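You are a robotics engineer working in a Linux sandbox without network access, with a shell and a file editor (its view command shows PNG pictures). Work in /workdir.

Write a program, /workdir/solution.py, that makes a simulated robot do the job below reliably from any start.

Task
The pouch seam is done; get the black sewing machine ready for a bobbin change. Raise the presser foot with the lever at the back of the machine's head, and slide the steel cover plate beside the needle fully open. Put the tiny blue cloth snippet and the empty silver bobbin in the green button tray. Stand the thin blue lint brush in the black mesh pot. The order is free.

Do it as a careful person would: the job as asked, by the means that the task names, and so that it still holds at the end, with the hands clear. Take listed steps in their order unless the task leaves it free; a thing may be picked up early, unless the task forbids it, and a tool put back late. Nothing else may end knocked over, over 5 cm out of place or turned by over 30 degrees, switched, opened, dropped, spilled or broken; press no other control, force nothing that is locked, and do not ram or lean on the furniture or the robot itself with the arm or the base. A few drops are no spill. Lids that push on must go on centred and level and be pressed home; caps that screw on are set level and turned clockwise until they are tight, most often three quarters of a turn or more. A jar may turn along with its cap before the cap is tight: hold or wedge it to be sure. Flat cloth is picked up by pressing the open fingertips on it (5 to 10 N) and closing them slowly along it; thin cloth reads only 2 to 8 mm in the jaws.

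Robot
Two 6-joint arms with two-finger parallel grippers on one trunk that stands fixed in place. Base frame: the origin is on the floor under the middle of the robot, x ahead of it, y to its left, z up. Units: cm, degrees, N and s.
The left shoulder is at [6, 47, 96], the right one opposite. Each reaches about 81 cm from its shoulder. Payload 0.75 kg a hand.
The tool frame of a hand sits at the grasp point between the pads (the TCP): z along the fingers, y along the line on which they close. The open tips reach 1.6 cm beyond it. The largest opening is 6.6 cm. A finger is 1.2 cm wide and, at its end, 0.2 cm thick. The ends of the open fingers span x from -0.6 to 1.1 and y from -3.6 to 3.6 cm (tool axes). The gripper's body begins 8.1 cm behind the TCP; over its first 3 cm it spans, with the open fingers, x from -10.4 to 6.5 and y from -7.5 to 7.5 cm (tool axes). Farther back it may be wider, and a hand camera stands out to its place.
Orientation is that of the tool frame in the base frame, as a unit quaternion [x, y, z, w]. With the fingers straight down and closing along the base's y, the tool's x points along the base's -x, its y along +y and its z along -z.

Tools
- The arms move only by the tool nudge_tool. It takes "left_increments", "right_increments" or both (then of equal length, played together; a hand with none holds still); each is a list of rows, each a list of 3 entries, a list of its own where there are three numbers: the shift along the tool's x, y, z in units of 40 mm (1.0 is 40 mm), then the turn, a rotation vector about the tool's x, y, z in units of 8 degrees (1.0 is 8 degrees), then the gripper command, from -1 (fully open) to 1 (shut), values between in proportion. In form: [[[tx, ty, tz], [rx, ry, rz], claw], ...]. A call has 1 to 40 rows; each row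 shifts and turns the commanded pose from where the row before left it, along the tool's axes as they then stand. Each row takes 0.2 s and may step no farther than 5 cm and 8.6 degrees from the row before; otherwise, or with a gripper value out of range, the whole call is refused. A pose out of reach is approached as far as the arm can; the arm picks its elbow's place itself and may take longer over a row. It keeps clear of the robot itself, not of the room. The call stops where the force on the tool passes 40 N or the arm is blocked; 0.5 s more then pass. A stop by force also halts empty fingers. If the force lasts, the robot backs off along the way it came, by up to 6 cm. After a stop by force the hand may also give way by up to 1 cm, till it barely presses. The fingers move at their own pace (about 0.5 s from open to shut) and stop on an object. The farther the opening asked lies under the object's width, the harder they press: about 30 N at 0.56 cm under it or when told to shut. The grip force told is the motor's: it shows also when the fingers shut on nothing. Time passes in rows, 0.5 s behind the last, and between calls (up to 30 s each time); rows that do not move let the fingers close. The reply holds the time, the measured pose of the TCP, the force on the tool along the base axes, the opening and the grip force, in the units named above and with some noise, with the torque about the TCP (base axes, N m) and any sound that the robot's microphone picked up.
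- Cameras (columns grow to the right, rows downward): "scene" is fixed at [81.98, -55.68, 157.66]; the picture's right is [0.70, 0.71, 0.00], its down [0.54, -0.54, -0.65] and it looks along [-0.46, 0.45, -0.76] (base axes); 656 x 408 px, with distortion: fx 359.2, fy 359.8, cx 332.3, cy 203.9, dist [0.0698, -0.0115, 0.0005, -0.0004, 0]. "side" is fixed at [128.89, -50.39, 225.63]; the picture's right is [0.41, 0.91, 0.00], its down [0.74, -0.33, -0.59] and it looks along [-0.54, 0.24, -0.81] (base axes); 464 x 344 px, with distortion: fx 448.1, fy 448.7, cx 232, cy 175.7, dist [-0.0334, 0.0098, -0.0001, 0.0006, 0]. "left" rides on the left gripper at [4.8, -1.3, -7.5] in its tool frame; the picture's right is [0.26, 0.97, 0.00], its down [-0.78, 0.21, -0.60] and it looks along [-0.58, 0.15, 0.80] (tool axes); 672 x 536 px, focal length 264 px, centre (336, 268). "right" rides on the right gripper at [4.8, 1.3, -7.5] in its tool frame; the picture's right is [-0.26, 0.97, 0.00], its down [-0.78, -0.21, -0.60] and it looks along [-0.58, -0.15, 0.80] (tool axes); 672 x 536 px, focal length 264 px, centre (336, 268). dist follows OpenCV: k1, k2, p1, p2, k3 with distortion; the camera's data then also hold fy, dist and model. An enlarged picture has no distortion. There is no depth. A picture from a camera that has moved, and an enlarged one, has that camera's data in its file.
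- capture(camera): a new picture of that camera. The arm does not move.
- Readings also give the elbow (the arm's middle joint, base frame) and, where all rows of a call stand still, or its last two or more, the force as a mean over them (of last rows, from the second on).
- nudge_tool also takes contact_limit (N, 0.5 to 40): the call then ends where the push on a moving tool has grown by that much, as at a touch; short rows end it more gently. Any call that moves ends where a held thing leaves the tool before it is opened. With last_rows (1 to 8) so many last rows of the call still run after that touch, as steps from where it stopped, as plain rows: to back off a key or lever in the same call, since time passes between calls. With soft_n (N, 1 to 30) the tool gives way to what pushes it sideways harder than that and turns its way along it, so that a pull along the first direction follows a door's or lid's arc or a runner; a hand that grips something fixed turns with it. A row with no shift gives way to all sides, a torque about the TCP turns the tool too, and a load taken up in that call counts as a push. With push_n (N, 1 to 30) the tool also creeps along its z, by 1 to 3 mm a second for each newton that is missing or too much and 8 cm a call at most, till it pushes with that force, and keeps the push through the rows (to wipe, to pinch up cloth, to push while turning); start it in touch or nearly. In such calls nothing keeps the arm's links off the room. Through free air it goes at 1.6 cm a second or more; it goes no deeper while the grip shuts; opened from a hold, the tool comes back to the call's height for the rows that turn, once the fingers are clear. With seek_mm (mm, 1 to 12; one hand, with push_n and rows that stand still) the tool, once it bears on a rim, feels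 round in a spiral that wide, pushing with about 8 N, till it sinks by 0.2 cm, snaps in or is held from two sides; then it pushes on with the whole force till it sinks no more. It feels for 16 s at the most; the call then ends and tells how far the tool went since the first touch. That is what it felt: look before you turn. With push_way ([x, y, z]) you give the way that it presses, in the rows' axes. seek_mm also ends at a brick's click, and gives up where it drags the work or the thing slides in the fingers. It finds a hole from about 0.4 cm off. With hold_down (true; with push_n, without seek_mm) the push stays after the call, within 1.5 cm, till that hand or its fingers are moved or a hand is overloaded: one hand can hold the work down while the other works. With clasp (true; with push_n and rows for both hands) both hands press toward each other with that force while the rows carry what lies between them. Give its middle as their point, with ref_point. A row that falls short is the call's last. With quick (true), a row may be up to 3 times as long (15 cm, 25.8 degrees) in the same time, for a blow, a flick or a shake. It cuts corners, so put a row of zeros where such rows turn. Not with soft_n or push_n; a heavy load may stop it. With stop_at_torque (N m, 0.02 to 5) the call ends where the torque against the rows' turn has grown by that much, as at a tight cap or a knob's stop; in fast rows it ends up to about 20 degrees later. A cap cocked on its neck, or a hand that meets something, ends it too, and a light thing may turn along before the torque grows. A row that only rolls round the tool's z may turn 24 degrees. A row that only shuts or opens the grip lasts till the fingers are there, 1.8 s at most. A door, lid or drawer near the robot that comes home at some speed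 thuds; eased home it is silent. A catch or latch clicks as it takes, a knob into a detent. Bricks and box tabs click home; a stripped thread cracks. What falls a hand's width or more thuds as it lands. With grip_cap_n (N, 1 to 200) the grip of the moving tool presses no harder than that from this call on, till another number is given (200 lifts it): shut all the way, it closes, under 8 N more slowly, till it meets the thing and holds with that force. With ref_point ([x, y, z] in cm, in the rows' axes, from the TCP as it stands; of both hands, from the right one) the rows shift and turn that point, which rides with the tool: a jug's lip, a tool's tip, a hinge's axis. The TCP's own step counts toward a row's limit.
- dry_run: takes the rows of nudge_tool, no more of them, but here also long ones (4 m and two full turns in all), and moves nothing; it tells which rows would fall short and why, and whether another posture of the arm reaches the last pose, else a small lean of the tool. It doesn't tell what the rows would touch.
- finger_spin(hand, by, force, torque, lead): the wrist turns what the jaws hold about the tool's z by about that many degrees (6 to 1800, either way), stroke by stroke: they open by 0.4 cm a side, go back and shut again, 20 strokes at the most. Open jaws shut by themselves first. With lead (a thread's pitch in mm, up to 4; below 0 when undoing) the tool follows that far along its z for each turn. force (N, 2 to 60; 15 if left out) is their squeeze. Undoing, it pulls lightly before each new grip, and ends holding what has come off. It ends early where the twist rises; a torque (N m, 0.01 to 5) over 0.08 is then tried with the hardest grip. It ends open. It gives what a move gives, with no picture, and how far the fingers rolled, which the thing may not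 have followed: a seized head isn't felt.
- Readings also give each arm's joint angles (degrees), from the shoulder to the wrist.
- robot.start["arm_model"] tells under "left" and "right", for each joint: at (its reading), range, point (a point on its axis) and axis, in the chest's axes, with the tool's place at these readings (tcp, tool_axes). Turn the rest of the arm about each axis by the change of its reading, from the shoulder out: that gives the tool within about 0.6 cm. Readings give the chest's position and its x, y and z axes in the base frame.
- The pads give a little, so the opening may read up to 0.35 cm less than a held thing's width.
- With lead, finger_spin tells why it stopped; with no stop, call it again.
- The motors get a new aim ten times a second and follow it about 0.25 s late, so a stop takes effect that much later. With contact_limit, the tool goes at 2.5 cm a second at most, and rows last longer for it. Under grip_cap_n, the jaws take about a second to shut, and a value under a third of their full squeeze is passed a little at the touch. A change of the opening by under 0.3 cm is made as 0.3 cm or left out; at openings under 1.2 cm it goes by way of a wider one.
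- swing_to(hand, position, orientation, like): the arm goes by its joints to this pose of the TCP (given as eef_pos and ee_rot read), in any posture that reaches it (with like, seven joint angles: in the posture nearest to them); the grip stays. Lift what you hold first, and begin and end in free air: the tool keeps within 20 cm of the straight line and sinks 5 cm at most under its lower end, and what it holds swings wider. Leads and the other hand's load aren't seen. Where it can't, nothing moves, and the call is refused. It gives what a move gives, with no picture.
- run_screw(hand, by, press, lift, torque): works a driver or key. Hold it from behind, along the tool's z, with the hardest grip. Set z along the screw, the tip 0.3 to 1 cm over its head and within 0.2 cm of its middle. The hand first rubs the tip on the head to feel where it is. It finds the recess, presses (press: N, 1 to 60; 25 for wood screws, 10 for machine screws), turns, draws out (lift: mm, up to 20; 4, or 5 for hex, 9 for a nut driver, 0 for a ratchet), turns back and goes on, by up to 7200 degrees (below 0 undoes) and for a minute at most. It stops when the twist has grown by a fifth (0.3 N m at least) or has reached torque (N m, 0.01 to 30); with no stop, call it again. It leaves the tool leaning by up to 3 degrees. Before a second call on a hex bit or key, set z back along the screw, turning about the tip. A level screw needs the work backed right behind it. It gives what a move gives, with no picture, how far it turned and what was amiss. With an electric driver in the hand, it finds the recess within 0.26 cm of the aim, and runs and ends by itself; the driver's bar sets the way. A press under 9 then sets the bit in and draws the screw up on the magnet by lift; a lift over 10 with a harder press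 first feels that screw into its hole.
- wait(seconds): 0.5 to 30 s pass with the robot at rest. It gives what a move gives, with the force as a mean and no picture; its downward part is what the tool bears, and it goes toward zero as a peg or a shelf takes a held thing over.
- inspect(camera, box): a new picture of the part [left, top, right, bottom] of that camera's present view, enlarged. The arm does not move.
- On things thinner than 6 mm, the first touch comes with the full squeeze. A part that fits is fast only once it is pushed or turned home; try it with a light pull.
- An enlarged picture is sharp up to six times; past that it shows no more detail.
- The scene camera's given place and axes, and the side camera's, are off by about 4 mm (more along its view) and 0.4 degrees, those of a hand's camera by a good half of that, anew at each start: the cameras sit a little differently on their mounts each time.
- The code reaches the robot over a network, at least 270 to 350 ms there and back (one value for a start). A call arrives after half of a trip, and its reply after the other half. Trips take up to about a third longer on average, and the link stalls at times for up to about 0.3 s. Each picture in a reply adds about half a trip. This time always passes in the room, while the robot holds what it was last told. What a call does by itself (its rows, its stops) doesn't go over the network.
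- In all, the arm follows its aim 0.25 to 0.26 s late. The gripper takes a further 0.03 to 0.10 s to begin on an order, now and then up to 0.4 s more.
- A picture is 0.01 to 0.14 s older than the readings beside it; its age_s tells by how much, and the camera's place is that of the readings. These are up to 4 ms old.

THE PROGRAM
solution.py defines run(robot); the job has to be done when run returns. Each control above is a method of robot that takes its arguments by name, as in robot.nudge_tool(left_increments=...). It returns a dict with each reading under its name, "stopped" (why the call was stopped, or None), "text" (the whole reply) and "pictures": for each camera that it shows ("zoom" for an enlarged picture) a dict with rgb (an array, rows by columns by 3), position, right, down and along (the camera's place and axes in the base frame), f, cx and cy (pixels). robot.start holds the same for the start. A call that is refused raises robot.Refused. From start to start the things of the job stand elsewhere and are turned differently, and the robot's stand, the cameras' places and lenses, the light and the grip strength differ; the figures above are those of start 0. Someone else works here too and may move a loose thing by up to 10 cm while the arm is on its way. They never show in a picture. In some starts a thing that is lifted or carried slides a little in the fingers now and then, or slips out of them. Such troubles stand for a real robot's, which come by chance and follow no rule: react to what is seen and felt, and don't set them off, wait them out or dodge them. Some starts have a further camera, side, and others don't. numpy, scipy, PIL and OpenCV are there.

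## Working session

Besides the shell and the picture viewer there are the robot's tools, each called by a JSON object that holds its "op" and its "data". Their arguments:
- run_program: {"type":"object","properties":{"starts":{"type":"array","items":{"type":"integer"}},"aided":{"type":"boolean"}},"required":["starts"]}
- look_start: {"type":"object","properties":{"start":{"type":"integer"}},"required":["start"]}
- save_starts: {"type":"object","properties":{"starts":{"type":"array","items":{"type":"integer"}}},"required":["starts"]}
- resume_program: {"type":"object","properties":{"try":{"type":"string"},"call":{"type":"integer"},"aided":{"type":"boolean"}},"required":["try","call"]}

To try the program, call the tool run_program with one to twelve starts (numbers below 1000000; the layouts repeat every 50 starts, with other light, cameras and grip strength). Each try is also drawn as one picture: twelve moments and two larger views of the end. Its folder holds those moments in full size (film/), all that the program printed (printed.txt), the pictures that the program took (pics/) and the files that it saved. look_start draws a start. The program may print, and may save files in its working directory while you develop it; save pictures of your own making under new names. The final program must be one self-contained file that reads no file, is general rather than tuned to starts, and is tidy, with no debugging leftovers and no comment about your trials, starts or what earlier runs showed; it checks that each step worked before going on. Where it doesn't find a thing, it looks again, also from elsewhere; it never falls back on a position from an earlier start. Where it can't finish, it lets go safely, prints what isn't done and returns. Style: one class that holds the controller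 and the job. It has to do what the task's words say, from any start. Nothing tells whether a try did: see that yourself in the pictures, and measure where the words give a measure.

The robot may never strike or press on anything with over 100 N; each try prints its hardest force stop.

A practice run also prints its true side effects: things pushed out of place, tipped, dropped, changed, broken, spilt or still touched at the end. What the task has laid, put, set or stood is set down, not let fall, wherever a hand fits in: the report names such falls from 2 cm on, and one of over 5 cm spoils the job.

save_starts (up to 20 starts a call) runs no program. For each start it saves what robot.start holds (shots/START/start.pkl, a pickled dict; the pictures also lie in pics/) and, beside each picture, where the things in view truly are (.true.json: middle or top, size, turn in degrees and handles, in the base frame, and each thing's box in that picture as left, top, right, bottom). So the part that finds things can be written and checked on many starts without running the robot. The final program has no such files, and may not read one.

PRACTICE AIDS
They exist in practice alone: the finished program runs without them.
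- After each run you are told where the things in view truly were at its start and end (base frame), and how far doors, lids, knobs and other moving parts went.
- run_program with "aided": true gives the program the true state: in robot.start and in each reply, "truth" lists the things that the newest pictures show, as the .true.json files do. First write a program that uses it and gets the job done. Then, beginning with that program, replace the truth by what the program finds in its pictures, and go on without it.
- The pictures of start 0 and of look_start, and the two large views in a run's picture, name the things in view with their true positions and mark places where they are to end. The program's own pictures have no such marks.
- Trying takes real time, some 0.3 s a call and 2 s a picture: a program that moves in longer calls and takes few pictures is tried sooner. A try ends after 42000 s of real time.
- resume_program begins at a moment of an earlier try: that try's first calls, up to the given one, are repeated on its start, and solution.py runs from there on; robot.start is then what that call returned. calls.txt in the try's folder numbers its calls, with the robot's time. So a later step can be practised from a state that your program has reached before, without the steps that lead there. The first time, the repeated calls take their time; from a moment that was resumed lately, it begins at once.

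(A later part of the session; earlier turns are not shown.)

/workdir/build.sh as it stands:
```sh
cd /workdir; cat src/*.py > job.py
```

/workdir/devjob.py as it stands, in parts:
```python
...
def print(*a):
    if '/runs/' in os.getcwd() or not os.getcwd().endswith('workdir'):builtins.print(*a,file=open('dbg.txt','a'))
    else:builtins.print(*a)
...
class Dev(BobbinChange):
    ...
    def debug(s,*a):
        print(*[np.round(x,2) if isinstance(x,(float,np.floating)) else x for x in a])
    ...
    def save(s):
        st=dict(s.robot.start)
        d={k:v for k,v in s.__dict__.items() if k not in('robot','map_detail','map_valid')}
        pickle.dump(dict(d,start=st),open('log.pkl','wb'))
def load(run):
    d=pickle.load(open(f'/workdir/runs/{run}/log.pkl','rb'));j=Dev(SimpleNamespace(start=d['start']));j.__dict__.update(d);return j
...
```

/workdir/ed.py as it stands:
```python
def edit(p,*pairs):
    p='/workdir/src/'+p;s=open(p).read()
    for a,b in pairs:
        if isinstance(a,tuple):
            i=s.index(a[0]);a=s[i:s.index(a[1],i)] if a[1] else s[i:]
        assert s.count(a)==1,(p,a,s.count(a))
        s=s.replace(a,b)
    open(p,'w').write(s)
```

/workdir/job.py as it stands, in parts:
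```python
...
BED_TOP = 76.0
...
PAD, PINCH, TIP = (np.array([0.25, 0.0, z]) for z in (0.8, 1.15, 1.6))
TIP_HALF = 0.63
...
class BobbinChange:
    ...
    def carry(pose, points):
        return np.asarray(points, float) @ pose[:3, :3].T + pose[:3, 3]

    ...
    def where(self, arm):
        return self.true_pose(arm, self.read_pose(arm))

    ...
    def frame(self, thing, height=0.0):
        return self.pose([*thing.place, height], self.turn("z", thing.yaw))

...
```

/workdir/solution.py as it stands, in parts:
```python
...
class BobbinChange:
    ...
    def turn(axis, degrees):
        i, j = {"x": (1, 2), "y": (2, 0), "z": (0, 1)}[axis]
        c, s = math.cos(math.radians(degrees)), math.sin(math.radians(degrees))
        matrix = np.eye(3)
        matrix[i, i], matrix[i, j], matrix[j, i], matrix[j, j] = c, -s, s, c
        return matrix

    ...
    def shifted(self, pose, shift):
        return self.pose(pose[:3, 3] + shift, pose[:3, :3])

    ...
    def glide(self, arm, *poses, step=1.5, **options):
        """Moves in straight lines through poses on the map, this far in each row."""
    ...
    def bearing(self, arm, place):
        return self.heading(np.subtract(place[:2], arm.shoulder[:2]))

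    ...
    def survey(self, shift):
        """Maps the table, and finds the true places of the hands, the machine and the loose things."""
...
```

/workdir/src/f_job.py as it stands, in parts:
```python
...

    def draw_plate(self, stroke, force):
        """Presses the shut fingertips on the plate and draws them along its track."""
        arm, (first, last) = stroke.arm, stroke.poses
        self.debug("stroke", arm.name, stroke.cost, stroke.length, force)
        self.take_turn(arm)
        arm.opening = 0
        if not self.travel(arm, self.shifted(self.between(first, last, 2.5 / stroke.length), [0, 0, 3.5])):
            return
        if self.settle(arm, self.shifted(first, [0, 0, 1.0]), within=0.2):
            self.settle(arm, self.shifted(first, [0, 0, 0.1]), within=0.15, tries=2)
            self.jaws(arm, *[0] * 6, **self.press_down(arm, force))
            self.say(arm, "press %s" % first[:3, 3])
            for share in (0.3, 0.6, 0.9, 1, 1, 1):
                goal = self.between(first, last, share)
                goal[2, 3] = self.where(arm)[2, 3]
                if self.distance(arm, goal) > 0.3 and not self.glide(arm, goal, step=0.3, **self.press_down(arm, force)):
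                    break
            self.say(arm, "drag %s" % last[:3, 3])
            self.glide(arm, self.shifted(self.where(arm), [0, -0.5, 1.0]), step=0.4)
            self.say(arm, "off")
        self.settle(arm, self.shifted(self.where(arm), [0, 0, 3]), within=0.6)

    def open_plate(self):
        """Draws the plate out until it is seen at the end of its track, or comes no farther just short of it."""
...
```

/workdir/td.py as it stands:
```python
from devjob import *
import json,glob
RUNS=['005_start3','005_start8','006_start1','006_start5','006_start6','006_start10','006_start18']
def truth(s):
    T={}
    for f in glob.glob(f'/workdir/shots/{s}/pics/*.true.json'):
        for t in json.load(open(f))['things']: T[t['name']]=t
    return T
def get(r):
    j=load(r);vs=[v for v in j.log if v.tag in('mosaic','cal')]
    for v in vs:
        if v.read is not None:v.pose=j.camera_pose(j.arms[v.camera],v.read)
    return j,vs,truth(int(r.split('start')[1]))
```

```bash
cd /workdir
cat > t44.py <<'E'
from td import *
import glob,os
runs=sorted(os.path.basename(os.path.dirname(f)) for f in glob.glob('runs/*/log.pkl'))[-34:]
for r in runs:
    j=load(r)
    if 'machine' not in j.things:continue
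    M=np.linalg.inv(j.frame(j.things['machine']))
    for i,m in enumerate(j.moves[:-3]):
        h,rows,k,a,b,_=m
        if 'push_n' in k and 'grip_cap_n' not in k and k['push_n']>8 and 'push_n' not in j.moves[i+1][2]:
            arm=j.arms[h];P=[]
            for mm in j.moves[i:i+4]:
                j.reading=mm[4];W=M@j.where(arm);c=TIP-[TIP_HALF*np.sign(W[2,0]),0,0];P.append(j.carry(W,c))
            t=b['clock'];pl=None
            for v in j.log:
                if v.reading['clock']>t:
                    x=[q for q in v.truth or [] if q['name']=='slide plate']
                    if x:pl={kk:vv for kk,vv in x[0].items() if kk not in('name','box','centre','size')};break
            val=[vv for kk,vv in (pl or {}).items() if 'slid' in kk or kk in('at','value','joint')]
            print(r[4:],h[0],k['push_n'],'end y,z',P[0][1:]-[0,BED_TOP],'off',P[1]-P[0],'up',P[2]-P[1],val or pl)
E
python t44.py | cut -c1-200
```

```text
start53 l 12 end y,z [-7.83  0.05] off [-0.99 -0.28  1.43] up [0.95 0.62 1.31] {'handles': [[39.9, 13.2, 76.0]], 'moves': 'slides', 'axis': [0.0, -1.0, 0.0], 'now': 5.2, 'shut_open': [0.0, 5.2]}
start56 l 12 end y,z [-7.85 -0.28] off [-1.5   0.16 -0.02] up [-0.27  0.06  2.62] {'handles': [[39.9, 8.3, 76.0]], 'moves': 'slides', 'axis': [0.0, -1.0, 0.0], 'now': 5.15, 'shut_open': [0.0, 5.2]}
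start58 r 12 end y,z [-8.16  0.37] off [-0.28 -1.33 -0.17] up [-0.61 -1.18  0.04] {'handles': [[44.9, 3.2, 76.0]], 'moves': 'slides', 'axis': [0.0, -1.0, 0.0], 'now': 5.16, 'shut_open': [0.0, 5.2]}
start62 l 12 end y,z [-7.92  0.15] off [-1.35  0.1   0.01] up [-0.3   0.2   4.47] {'handles': [[44.9, 8.2, 76.0]], 'moves': 'slides', 'axis': [0.0, -1.0, 0.0], 'now': 5.19, 'shut_open': [0.0, 5.2]}
start64 l 12 end y,z [-4.97 -0.03] off [-1.3   0.49  0.1 ] up [-0.36 -0.11 11.4 ] {'handles': [[39.9, 10.0, 76.0]], 'moves': 'slides', 'axis': [0.0, -1.0, 0.0], 'now': 3.37, 'shut_open': [0.0, 5.2]}
start64 l 12 end y,z [-4.65 -0.01] off [-1.62  0.54  0.09] up [-0.08 -0.09  4.77] {'handles': [[39.9, 8.3, 76.0]], 'moves': 'slides', 'axis': [0.0, -1.0, 0.0], 'now': 5.13, 'shut_open': [0.0, 5.2]}
start66 l 12 end y,z [-7.96 -0.09] off [-1.33  0.22  0.34] up [-0.07 -0.07  3.02] {'handles': [[39.9, 13.2, 76.0]], 'moves': 'slides', 'axis': [0.0, -1.0, 0.0], 'now': 5.19, 'shut_open': [0.0, 5.2]}
start101 l 12 end y,z [-7.87 -0.02] off [-0.98 -0.61 -0.  ] up [-0.59  0.5   0.44] {'handles': [[39.9, 8.2, 76.0]], 'moves': 'slides', 'axis': [0.0, -1.0, 0.0], 'now': 5.2, 'shut_open': [0.0, 5.2]}
start115 l 12 end y,z [-7.92 -0.3 ] off [-0.97 -0.73 -0.02] up [-0.59  0.58  0.74] {'handles': [[39.9, 8.4, 76.0]], 'moves': 'slides', 'axis': [0.0, -1.0, 0.0], 'now': 5.06, 'shut_open': [0.0, 5.2]}
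start115 l 18 end y,z [-4.64 -0.28] off [-0.75 -0.46  0.03] up [-1.12  0.52  0.1 ] {'handles': [[39.9, 8.2, 76.0]], 'moves': 'slides', 'axis': [0.0, -1.0, 0.0], 'now': 5.2, 'shut_open': [0.0, 5.2]}
start116 l 12 end y,z [-7.84  0.06] off [-1.18 -1.07 -0.08] up [-0.48  0.62  0.74] {'handles': [[39.9, 13.2, 76.0]], 'moves': 'slides', 'axis': [0.0, -1.0, 0.0], 'now': 5.2, 'shut_open': [0.0, 5.2]}
start203 l 12 end y,z [-8.06 -0.11] off [-0.63 -0.69  0.17] up [-0.24  0.21  1.95] {'handles': [[39.9, 13.2, 76.0]], 'moves': 'slides', 'axis': [0.0, -1.0, 0.0], 'now': 5.2, 'shut_open': [0.0, 5.2]}
start206 l 12 end y,z [-7.82 -0.01] off [-1.05 -0.62  0.01] up [-0.64  0.62  0.35] {'handles': [[39.9, 8.6, 76.0]], 'moves': 'slides', 'axis': [0.0, -1.0, 0.0], 'now': 4.82, 'shut_open': [0.0, 5.2]}
start206 l 18 end y,z [-4.66  0.06] off [-1.   -0.68 -0.  ] up [-0.85  0.62  0.2 ] {'handles': [[39.9, 8.2, 76.0]], 'moves': 'slides', 'axis': [0.0, -1.0, 0.0], 'now': 5.2, 'shut_open': [0.0, 5.2]}
start208 r 12 end y,z [-8.14 -0.06] off [-0.02 -1.02 -0.16] up [-0.33 -1.4   0.03] {'handles': [[44.9, 3.3, 76.0]], 'moves': 'slides', 'axis': [0.0, -1.0, 0.0], 'now': 5.15, 'shut_open': [0.0, 5.2]}
start218 l 12 end y,z [-7.57 -0.28] off [-1.32 -0.64  0.03] up [-0.64  0.53  0.51] {'handles': [[44.9, 8.3, 76.0]], 'moves': 'slides', 'axis': [0.0, -1.0, 0.0], 'now': 5.16, 'shut_open': [0.0, 5.2]}
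start219 l 12 end y,z [-7.85 -0.02] off [-0.83 -0.55  0.02] up [-0.69  0.54  0.55] {'handles': [[39.9, 8.2, 76.0]], 'moves': 'slides', 'axis': [0.0, -1.0, 0.0], 'now': 5.2, 'shut_open': [0.0, 5.2]}
start261 l 12 end y,z [-7.66  0.15] off [-0.85 -0.6   0.01] up [-0.71  0.62  0.52] {'handles': [[39.9, 8.2, 76.0]], 'moves': 'slides', 'axis': [0.0, -1.0, 0.0], 'now': 5.2, 'shut_open': [0.0, 5.2]}
start266 l 12 end y,z [-7.59 -0.05] off [-1.01 -0.87  0.08] up [-0.42  0.62  0.98] {'handles': [[39.9, 13.2, 76.0]], 'moves': 'slides', 'axis': [0.0, -1.0, 0.0], 'now': 5.2, 'shut_open': [0.0, 5.2]}
start268 l 12 end y,z [-7.63 -0.11] off [-1.23 -1.02 -0.15] up [-0.79  0.67  0.07] {'handles': [[44.9, 8.7, 76.0]], 'moves': 'slides', 'axis': [0.0, -1.0, 0.0], 'now': 4.67, 'shut_open': [0.0, 5.2]}
start268 l 18 end y,z [-4.39 -0.08] off [-1.13 -0.77  0.04] up [-1.07  0.37 -0.03] {'handles': [[44.9, 8.2, 76.0]], 'moves': 'slides', 'axis': [0.0, -1.0, 0.0], 'now': 5.2, 'shut_open': [0.0, 5.2]}
start56 l 12 end y,z [-7.75 -0.25] off [-1.08 -0.67  0.  ] up [-0.75  0.56  0.36] {'handles': [[39.9, 8.4, 76.0]], 'moves': 'slides', 'axis': [0.0, -1.0, 0.0], 'now': 4.99, 'shut_open': [0.0, 5.2]}
start56 l 18 end y,z [-4.57 -0.25] off [-0.91 -0.68  0.03] up [-1.34  0.47  0.12] {'handles': [[39.9, 8.2, 76.0]], 'moves': 'slides', 'axis': [0.0, -1.0, 0.0], 'now': 5.2, 'shut_open': [0.0, 5.2]}
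start103 l 12 end y,z [-7.79  0.17] off [-0.9  -0.84  0.26] up [-0.24  0.33  1.81] {'handles': [[39.9, 13.2, 76.0]], 'moves': 'slides', 'axis': [0.0, -1.0, 0.0], 'now': 5.2, 'shut_open': [0.0, 5.2]}
start114 l 12 end y,z [-4.94 -0.  ] off [-0.39 -0.06  0.03] up [-0.58  0.56  0.71] {'handles': [[39.9, 10.0, 76.0]], 'moves': 'slides', 'axis': [0.0, -1.0, 0.0], 'now': 3.37, 'shut_open': [0.0, 5.2]}
start114 l 12 end y,z [-4.64  0.06] off [-1.13 -0.84  0.04] up [-0.69  0.59  0.67] {'handles': [[39.9, 8.2, 76.0]], 'moves': 'slides', 'axis': [0.0, -1.0, 0.0], 'now': 5.2, 'shut_open': [0.0, 5.2]}
start203 l 12 end y,z [-7.72 -0.13] off [-0.73 -0.87  0.19] up [-0.36  0.45  1.52] {'handles': [[39.9, 13.2, 76.0]], 'moves': 'slides', 'axis': [0.0, -1.0, 0.0], 'now': 5.2, 'shut_open': [0.0, 5.2]}
start218 l 12 end y,z [-7.61 -0.25] off [-1.03 -0.4  -0.02] up [-0.92  0.48  0.32] {'handles': [[44.9, 8.2, 76.0]], 'moves': 'slides', 'axis': [0.0, -1.0, 0.0], 'now': 5.18, 'shut_open': [0.0, 5.2]}
start53 l 12 end y,z [-7.79  0.06] off [-0.79 -0.78  0.43] up [-0.32  0.23  1.53] {'handles': [[39.9, 13.2, 76.0]], 'moves': 'slides', 'axis': [0.0, -1.0, 0.0], 'now': 5.2, 'shut_open': [0.0, 5.2]}
start64 l 12 end y,z [-4.92  0.02] off [-0.77 -0.34  0.03] up [-0.83  0.6   0.38] {'handles': [[39.9, 10.1, 76.0]], 'moves': 'slides', 'axis': [0.0, -1.0, 0.0], 'now': 3.35, 'shut_open': [0.0, 5.2]}
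start64 l 12 end y,z [-4.64  0.02] off [-1.01 -0.47  0.05] up [-0.61  0.45  0.8 ] {'handles': [[39.9, 8.2, 76.0]], 'moves': 'slides', 'axis': [0.0, -1.0, 0.0], 'now': 5.2, 'shut_open': [0.0, 5.2]}
start23 l 12 end y,z [-7.66 -0.35] off [-1.4  -0.93  0.08] up [-0.36  0.54  0.83] {'handles': [[39.9, 8.2, 76.0]], 'moves': 'slides', 'axis': [0.0, -1.0, 0.0], 'now': 5.2, 'shut_open': [0.0, 5.2]}
start73 l 12 end y,z [-7.94 -0.37] off [-0.8  -0.37  0.02] up [-0.82  0.53  0.45] {'handles': [[39.9, 8.2, 76.0]], 'moves': 'slides', 'axis': [0.0, -1.0, 0.0], 'now': 5.2, 'shut_open': [0.0, 5.2]}
start73 l 18 end y,z [-4.46 -0.37] off [-1.24 -0.88  0.21] up [-0.36  0.46  1.33] {'handles': [[39.9, 8.2, 76.0]], 'moves': 'slides', 'axis': [0.0, -1.0, 0.0], 'now': 5.2, 'shut_open': [0.0, 5.2]}
start73 l 24 end y,z [-4.78 -0.36] off [-1.21 -0.79  0.05] up [-0.93  0.53  0.34] {'handles': [[39.9, 8.2, 76.0]], 'moves': 'slides', 'axis': [0.0, -1.0, 0.0], 'now': 5.2, 'shut_open': [0.0, 5.2]}
start73 l 28 end y,z [-4.52 -0.31] off [-0.14 -0.62  0.42] up [-0.27  0.17  1.92] {'handles': [[39.9, 8.2, 76.0]], 'moves': 'slides', 'axis': [0.0, -1.0, 0.0], 'now': 5.2, 'shut_open': [0.0, 5.2]}
start73 l 28 end y,z [-4.92 -0.38] off [-0.73 -0.53  0.04] up [-1.45  0.21  0.07] {'handles': [[39.9, 8.2, 76.0]], 'moves': 'slides', 'axis': [0.0, -1.0, 0.0], 'now': 5.2, 'shut_open': [0.0, 5.2]}
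start73 l 28 end y,z [-4.78 -0.36] off [-1.08 -0.71  0.05] up [-1.2   0.39  0.18] {'handles': [[39.9, 8.2, 76.0]], 'moves': 'slides', 'axis': [0.0, -1.0, 0.0], 'now': 5.2, 'shut_open': [0.0, 5.2]}
start73 l 12 end y,z [-1.87 -0.75] off [-0.05 -0.56  0.67] up [-0.04 -0.12  3.04] {'handles': [[39.9, 8.2, 76.0]], 'moves': 'slides', 'axis': [0.0, -1.0, 0.0], 'now': 5.2, 'shut_open': [0.0, 5.2]}
start73 l 18 end y,z [-4.79 -0.33] off [-1.01 -0.94  0.24] up [-0.41  0.63  1.  ] {'handles': [[39.9, 8.2, 76.0]], 'moves': 'slides', 'axis': [0.0, -1.0, 0.0], 'now': 5.2, 'shut_open': [0.0, 5.2]}
start73 l 24 end y,z [-4.72 -0.37] off [-1.36 -0.86  0.06] up [-0.72  0.42  0.57] {'handles': [[39.9, 8.2, 76.0]], 'moves': 'slides', 'axis': [0.0, -1.0, 0.0], 'now': 5.2, 'shut_open': [0.0, 5.2]}
start73 l 28 end y,z [-4.92 -0.35] off [-0.73 -0.58  0.06] up [-0.86  0.39  0.42] {'handles': [[39.9, 8.2, 76.0]], 'moves': 'slides', 'axis': [0.0, -1.0, 0.0], 'now': 5.2, 'shut_open': [0.0, 5.2]}
start73 l 28 end y,z [-4.88 -0.38] off [-0.96 -0.58  0.04] up [-1.31  0.22  0.05] {'handles': [[39.9, 8.2, 76.0]], 'moves': 'slides', 'axis': [0.0, -1.0, 0.0], 'now': 5.2, 'shut_open': [0.0, 5.2]}
start73 l 28 end y,z [-5.04 -0.36] off [-0.78 -0.33  0.01] up [-1.51  0.28  0.08] {'handles': [[39.9, 8.2, 76.0]], 'moves': 'slides', 'axis': [0.0, -1.0, 0.0], 'now': 5.2, 'shut_open': [0.0, 5.2]}
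start73 l 12 end y,z [-1.62 -0.96] off [ 0.06 -0.37  0.62] up [-0.05 -0.07  2.8 ] {'handles': [[39.9, 8.2, 76.0]], 'moves': 'slides', 'axis': [0.0, -1.0, 0.0], 'now': 5.2, 'shut_open': [0.0, 5.2]}
start73 l 18 end y,z [-4.46 -0.36] off [-1.34 -0.93  0.1 ] up [-0.31  0.42  1.18] {'handles': [[39.9, 8.2, 76.0]], 'moves': 'slides', 'axis': [0.0, -1.0, 0.0], 'now': 5.2, 'shut_open': [0.0, 5.2]}
start73 l 24 end y,z [-4.47 -0.37] off [-1.35 -0.8   0.08] up [-0.8   0.39  0.51] {'handles': [[39.9, 8.2, 76.0]], 'moves': 'slides', 'axis': [0.0, -1.0, 0.0], 'now': 5.2, 'shut_open': [0.0, 5.2]}
start73 l 28 end y,z [-4.83 -0.37] off [-0.64 -0.59  0.05] up [-1.35  0.21  0.06] {'handles': [[39.9, 8.2, 76.0]], 'moves': 'slides', 'axis': [0.0, -1.0, 0.0], 'now': 5.2, 'shut_open': [0.0, 5.2]}
start73 l 28 end y,z [-4.65 -0.38] off [-0.93 -0.83  0.03] up [-1.43  0.36  0.09] {'handles': [[39.9, 8.2, 76.0]], 'moves': 'slides', 'axis': [0.0, -1.0, 0.0], 'now': 5.2, 'shut_open': [0.0, 5.2]}
start123 l 12 end y,z [-7.87 -0.19] off [-1.47 -0.86 -0.12] up [-0.68  0.6   0.54] {'handles': [[39.9, 8.4, 76.0]], 'moves': 'slides', 'axis': [0.0, -1.0, 0.0], 'now': 4.96, 'shut_open': [0.0, 5.2]}
start123 l 12 end y,z [-4.39 -0.18] off [-0.95 -0.59  0.05] up [-0.84  0.54  0.49] {'handles': [[39.9, 8.2, 76.0]], 'moves': 'slides', 'axis': [0.0, -1.0, 0.0], 'now': 5.2, 'shut_open': [0.0, 5.2]}
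start153 l 12 end y,z [-8.04 -0.3 ] off [-0.79 -0.84  0.31] up [-0.46  0.36  1.39] {'handles': [[39.9, 13.2, 76.0]], 'moves': 'slides', 'axis': [0.0, -1.0, 0.0], 'now': 5.2, 'shut_open': [0.0, 5.2]}
start164 l 12 end y,z [-5.    0.13] off [-0.97 -0.42  0.03] up [-0.86  0.58  0.44] {'handles': [[39.9, 10.3, 76.0]], 'moves': 'slides', 'axis': [0.0, -1.0, 0.0], 'now': 3.16, 'shut_open': [0.0, 5.2]}
start164 l 12 end y,z [-4.72  0.15] off [-1.15 -0.69  0.01] up [-0.52  0.54  0.9 ] {'handles': [[39.9, 8.2, 76.0]], 'moves': 'slides', 'axis': [0.0, -1.0, 0.0], 'now': 5.2, 'shut_open': [0.0, 5.2]}
start21 r 12 end y,z [-8.05 -0.38] off [-0.2  -0.93 -0.17] up [-0.45 -1.38  0.04] {'handles': [[44.9, 3.3, 76.0]], 'moves': 'slides', 'axis': [0.0, -1.0, 0.0], 'now': 5.12, 'shut_open': [0.0, 5.2]}
start73 l 12 end y,z [-7.76 -0.36] off [-0.66 -0.77  0.01] up [-0.72  0.57  0.55] {'handles': [[39.9, 8.2, 76.0]], 'moves': 'slides', 'axis': [0.0, -1.0, 0.0], 'now': 5.2, 'shut_open': [0.0, 5.2]}
start73 l 12 end y,z [-4.44 -0.35] off [-0.84 -0.87  0.51] up [-0.23  0.35  1.76] {'handles': [[39.9, 8.2, 76.0]], 'moves': 'slides', 'axis': [0.0, -1.0, 0.0], 'now': 5.2, 'shut_open': [0.0, 5.2]}
start32 l 12 end y,z [-5.06 -0.17] off [-1.06 -0.38  0.02] up [-0.69  0.72  0.51] {'handles': [[39.9, 10.1, 76.0]], 'moves': 'slides', 'axis': [0.0, -1.0, 0.0], 'now': 3.27, 'shut_open': [0.0, 5.2]}
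start32 l 12 end y,z [-4.74 -0.15] off [-0.89 -0.5   0.02] up [-0.7   0.54  0.74] {'handles': [[39.9, 8.2, 76.0]], 'moves': 'slides', 'axis': [0.0, -1.0, 0.0], 'now': 5.18, 'shut_open': [0.0, 5.2]}
start35 r 12 end y,z [-8.12  0.54] off [-0.19 -0.86 -0.  ] up [-0.57 -1.34 -0.18] {'handles': [[44.9, 3.2, 76.0]], 'moves': 'slides', 'axis': [0.0, -1.0, 0.0], 'now': 5.18, 'shut_open': [0.0, 5.2]}
start42 l 12 end y,z [-7.7  -0.17] off [-1.08 -0.94 -0.17] up [-0.65  0.44  0.55] {'handles': [[44.9, 13.5, 76.0]], 'moves': 'slides', 'axis': [0.0, -1.0, 0.0], 'now': 4.95, 'shut_open': [0.0, 5.2]}
start42 l 12 end y,z [-4.45 -0.14] off [-0.9  -0.31  0.01] up [-0.82  0.34  0.66] {'handles': [[44.9, 13.3, 76.0]], 'moves': 'slides', 'axis': [0.0, -1.0, 0.0], 'now': 5.08, 'shut_open': [0.0, 5.2]}
```

```bash
cd /workdir && grep -n "lift_off\|0, -0.5, 1.0" src/f_job.py; python - <<'E'
from ed import edit
if 'lift_off' not in open('src/f_job.py').read():
    edit('f_job.py',('''            self.glide(arm, self.shifted(self.where(arm), [0, -0.5, 1.0]), step=0.4)
''','''            self.lift_off(arm)
'''),('''    def draw_plate(self, stroke, force):
''','''    def lift_off(self, arm):
        """Raises pressed fingertips on a slant, or the unbending arm would drag the plate toward its shoulder."""
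        here = self.where(arm)
        outward = self.turn("z", self.bearing(arm, here[:3, 3]))[:, 0]
        self.glide(arm, self.shifted(here, 1.8 * outward + [0, -0.7, 5.0]), step=0.5)

    def draw_plate(self, stroke, force):
'''))
E
sh build.sh
cat > devplate.py <<'E'
import sys
sys.path.insert(0,'/workdir')
from devjob import *
def run(robot):
    j=Dev(robot)
    try:
        j.survey([0,0,0]);j.debug('plate',j.open_plate())
    finally:
        j.save()
E
cp devplate.py solution.py
sed -i "s/val=\[vv for.*/val=pl and pl['now']/; s/\[-34:\]/[-int(sys.argv[1]):]/; s/enumerate(j.moves\[:-3\])/enumerate(j.moves[:-2])/" t44.py
```

```text
117:            self.glide(arm, self.shifted(self.where(arm), [0, -0.5, 1.0]), step=0.4)
```

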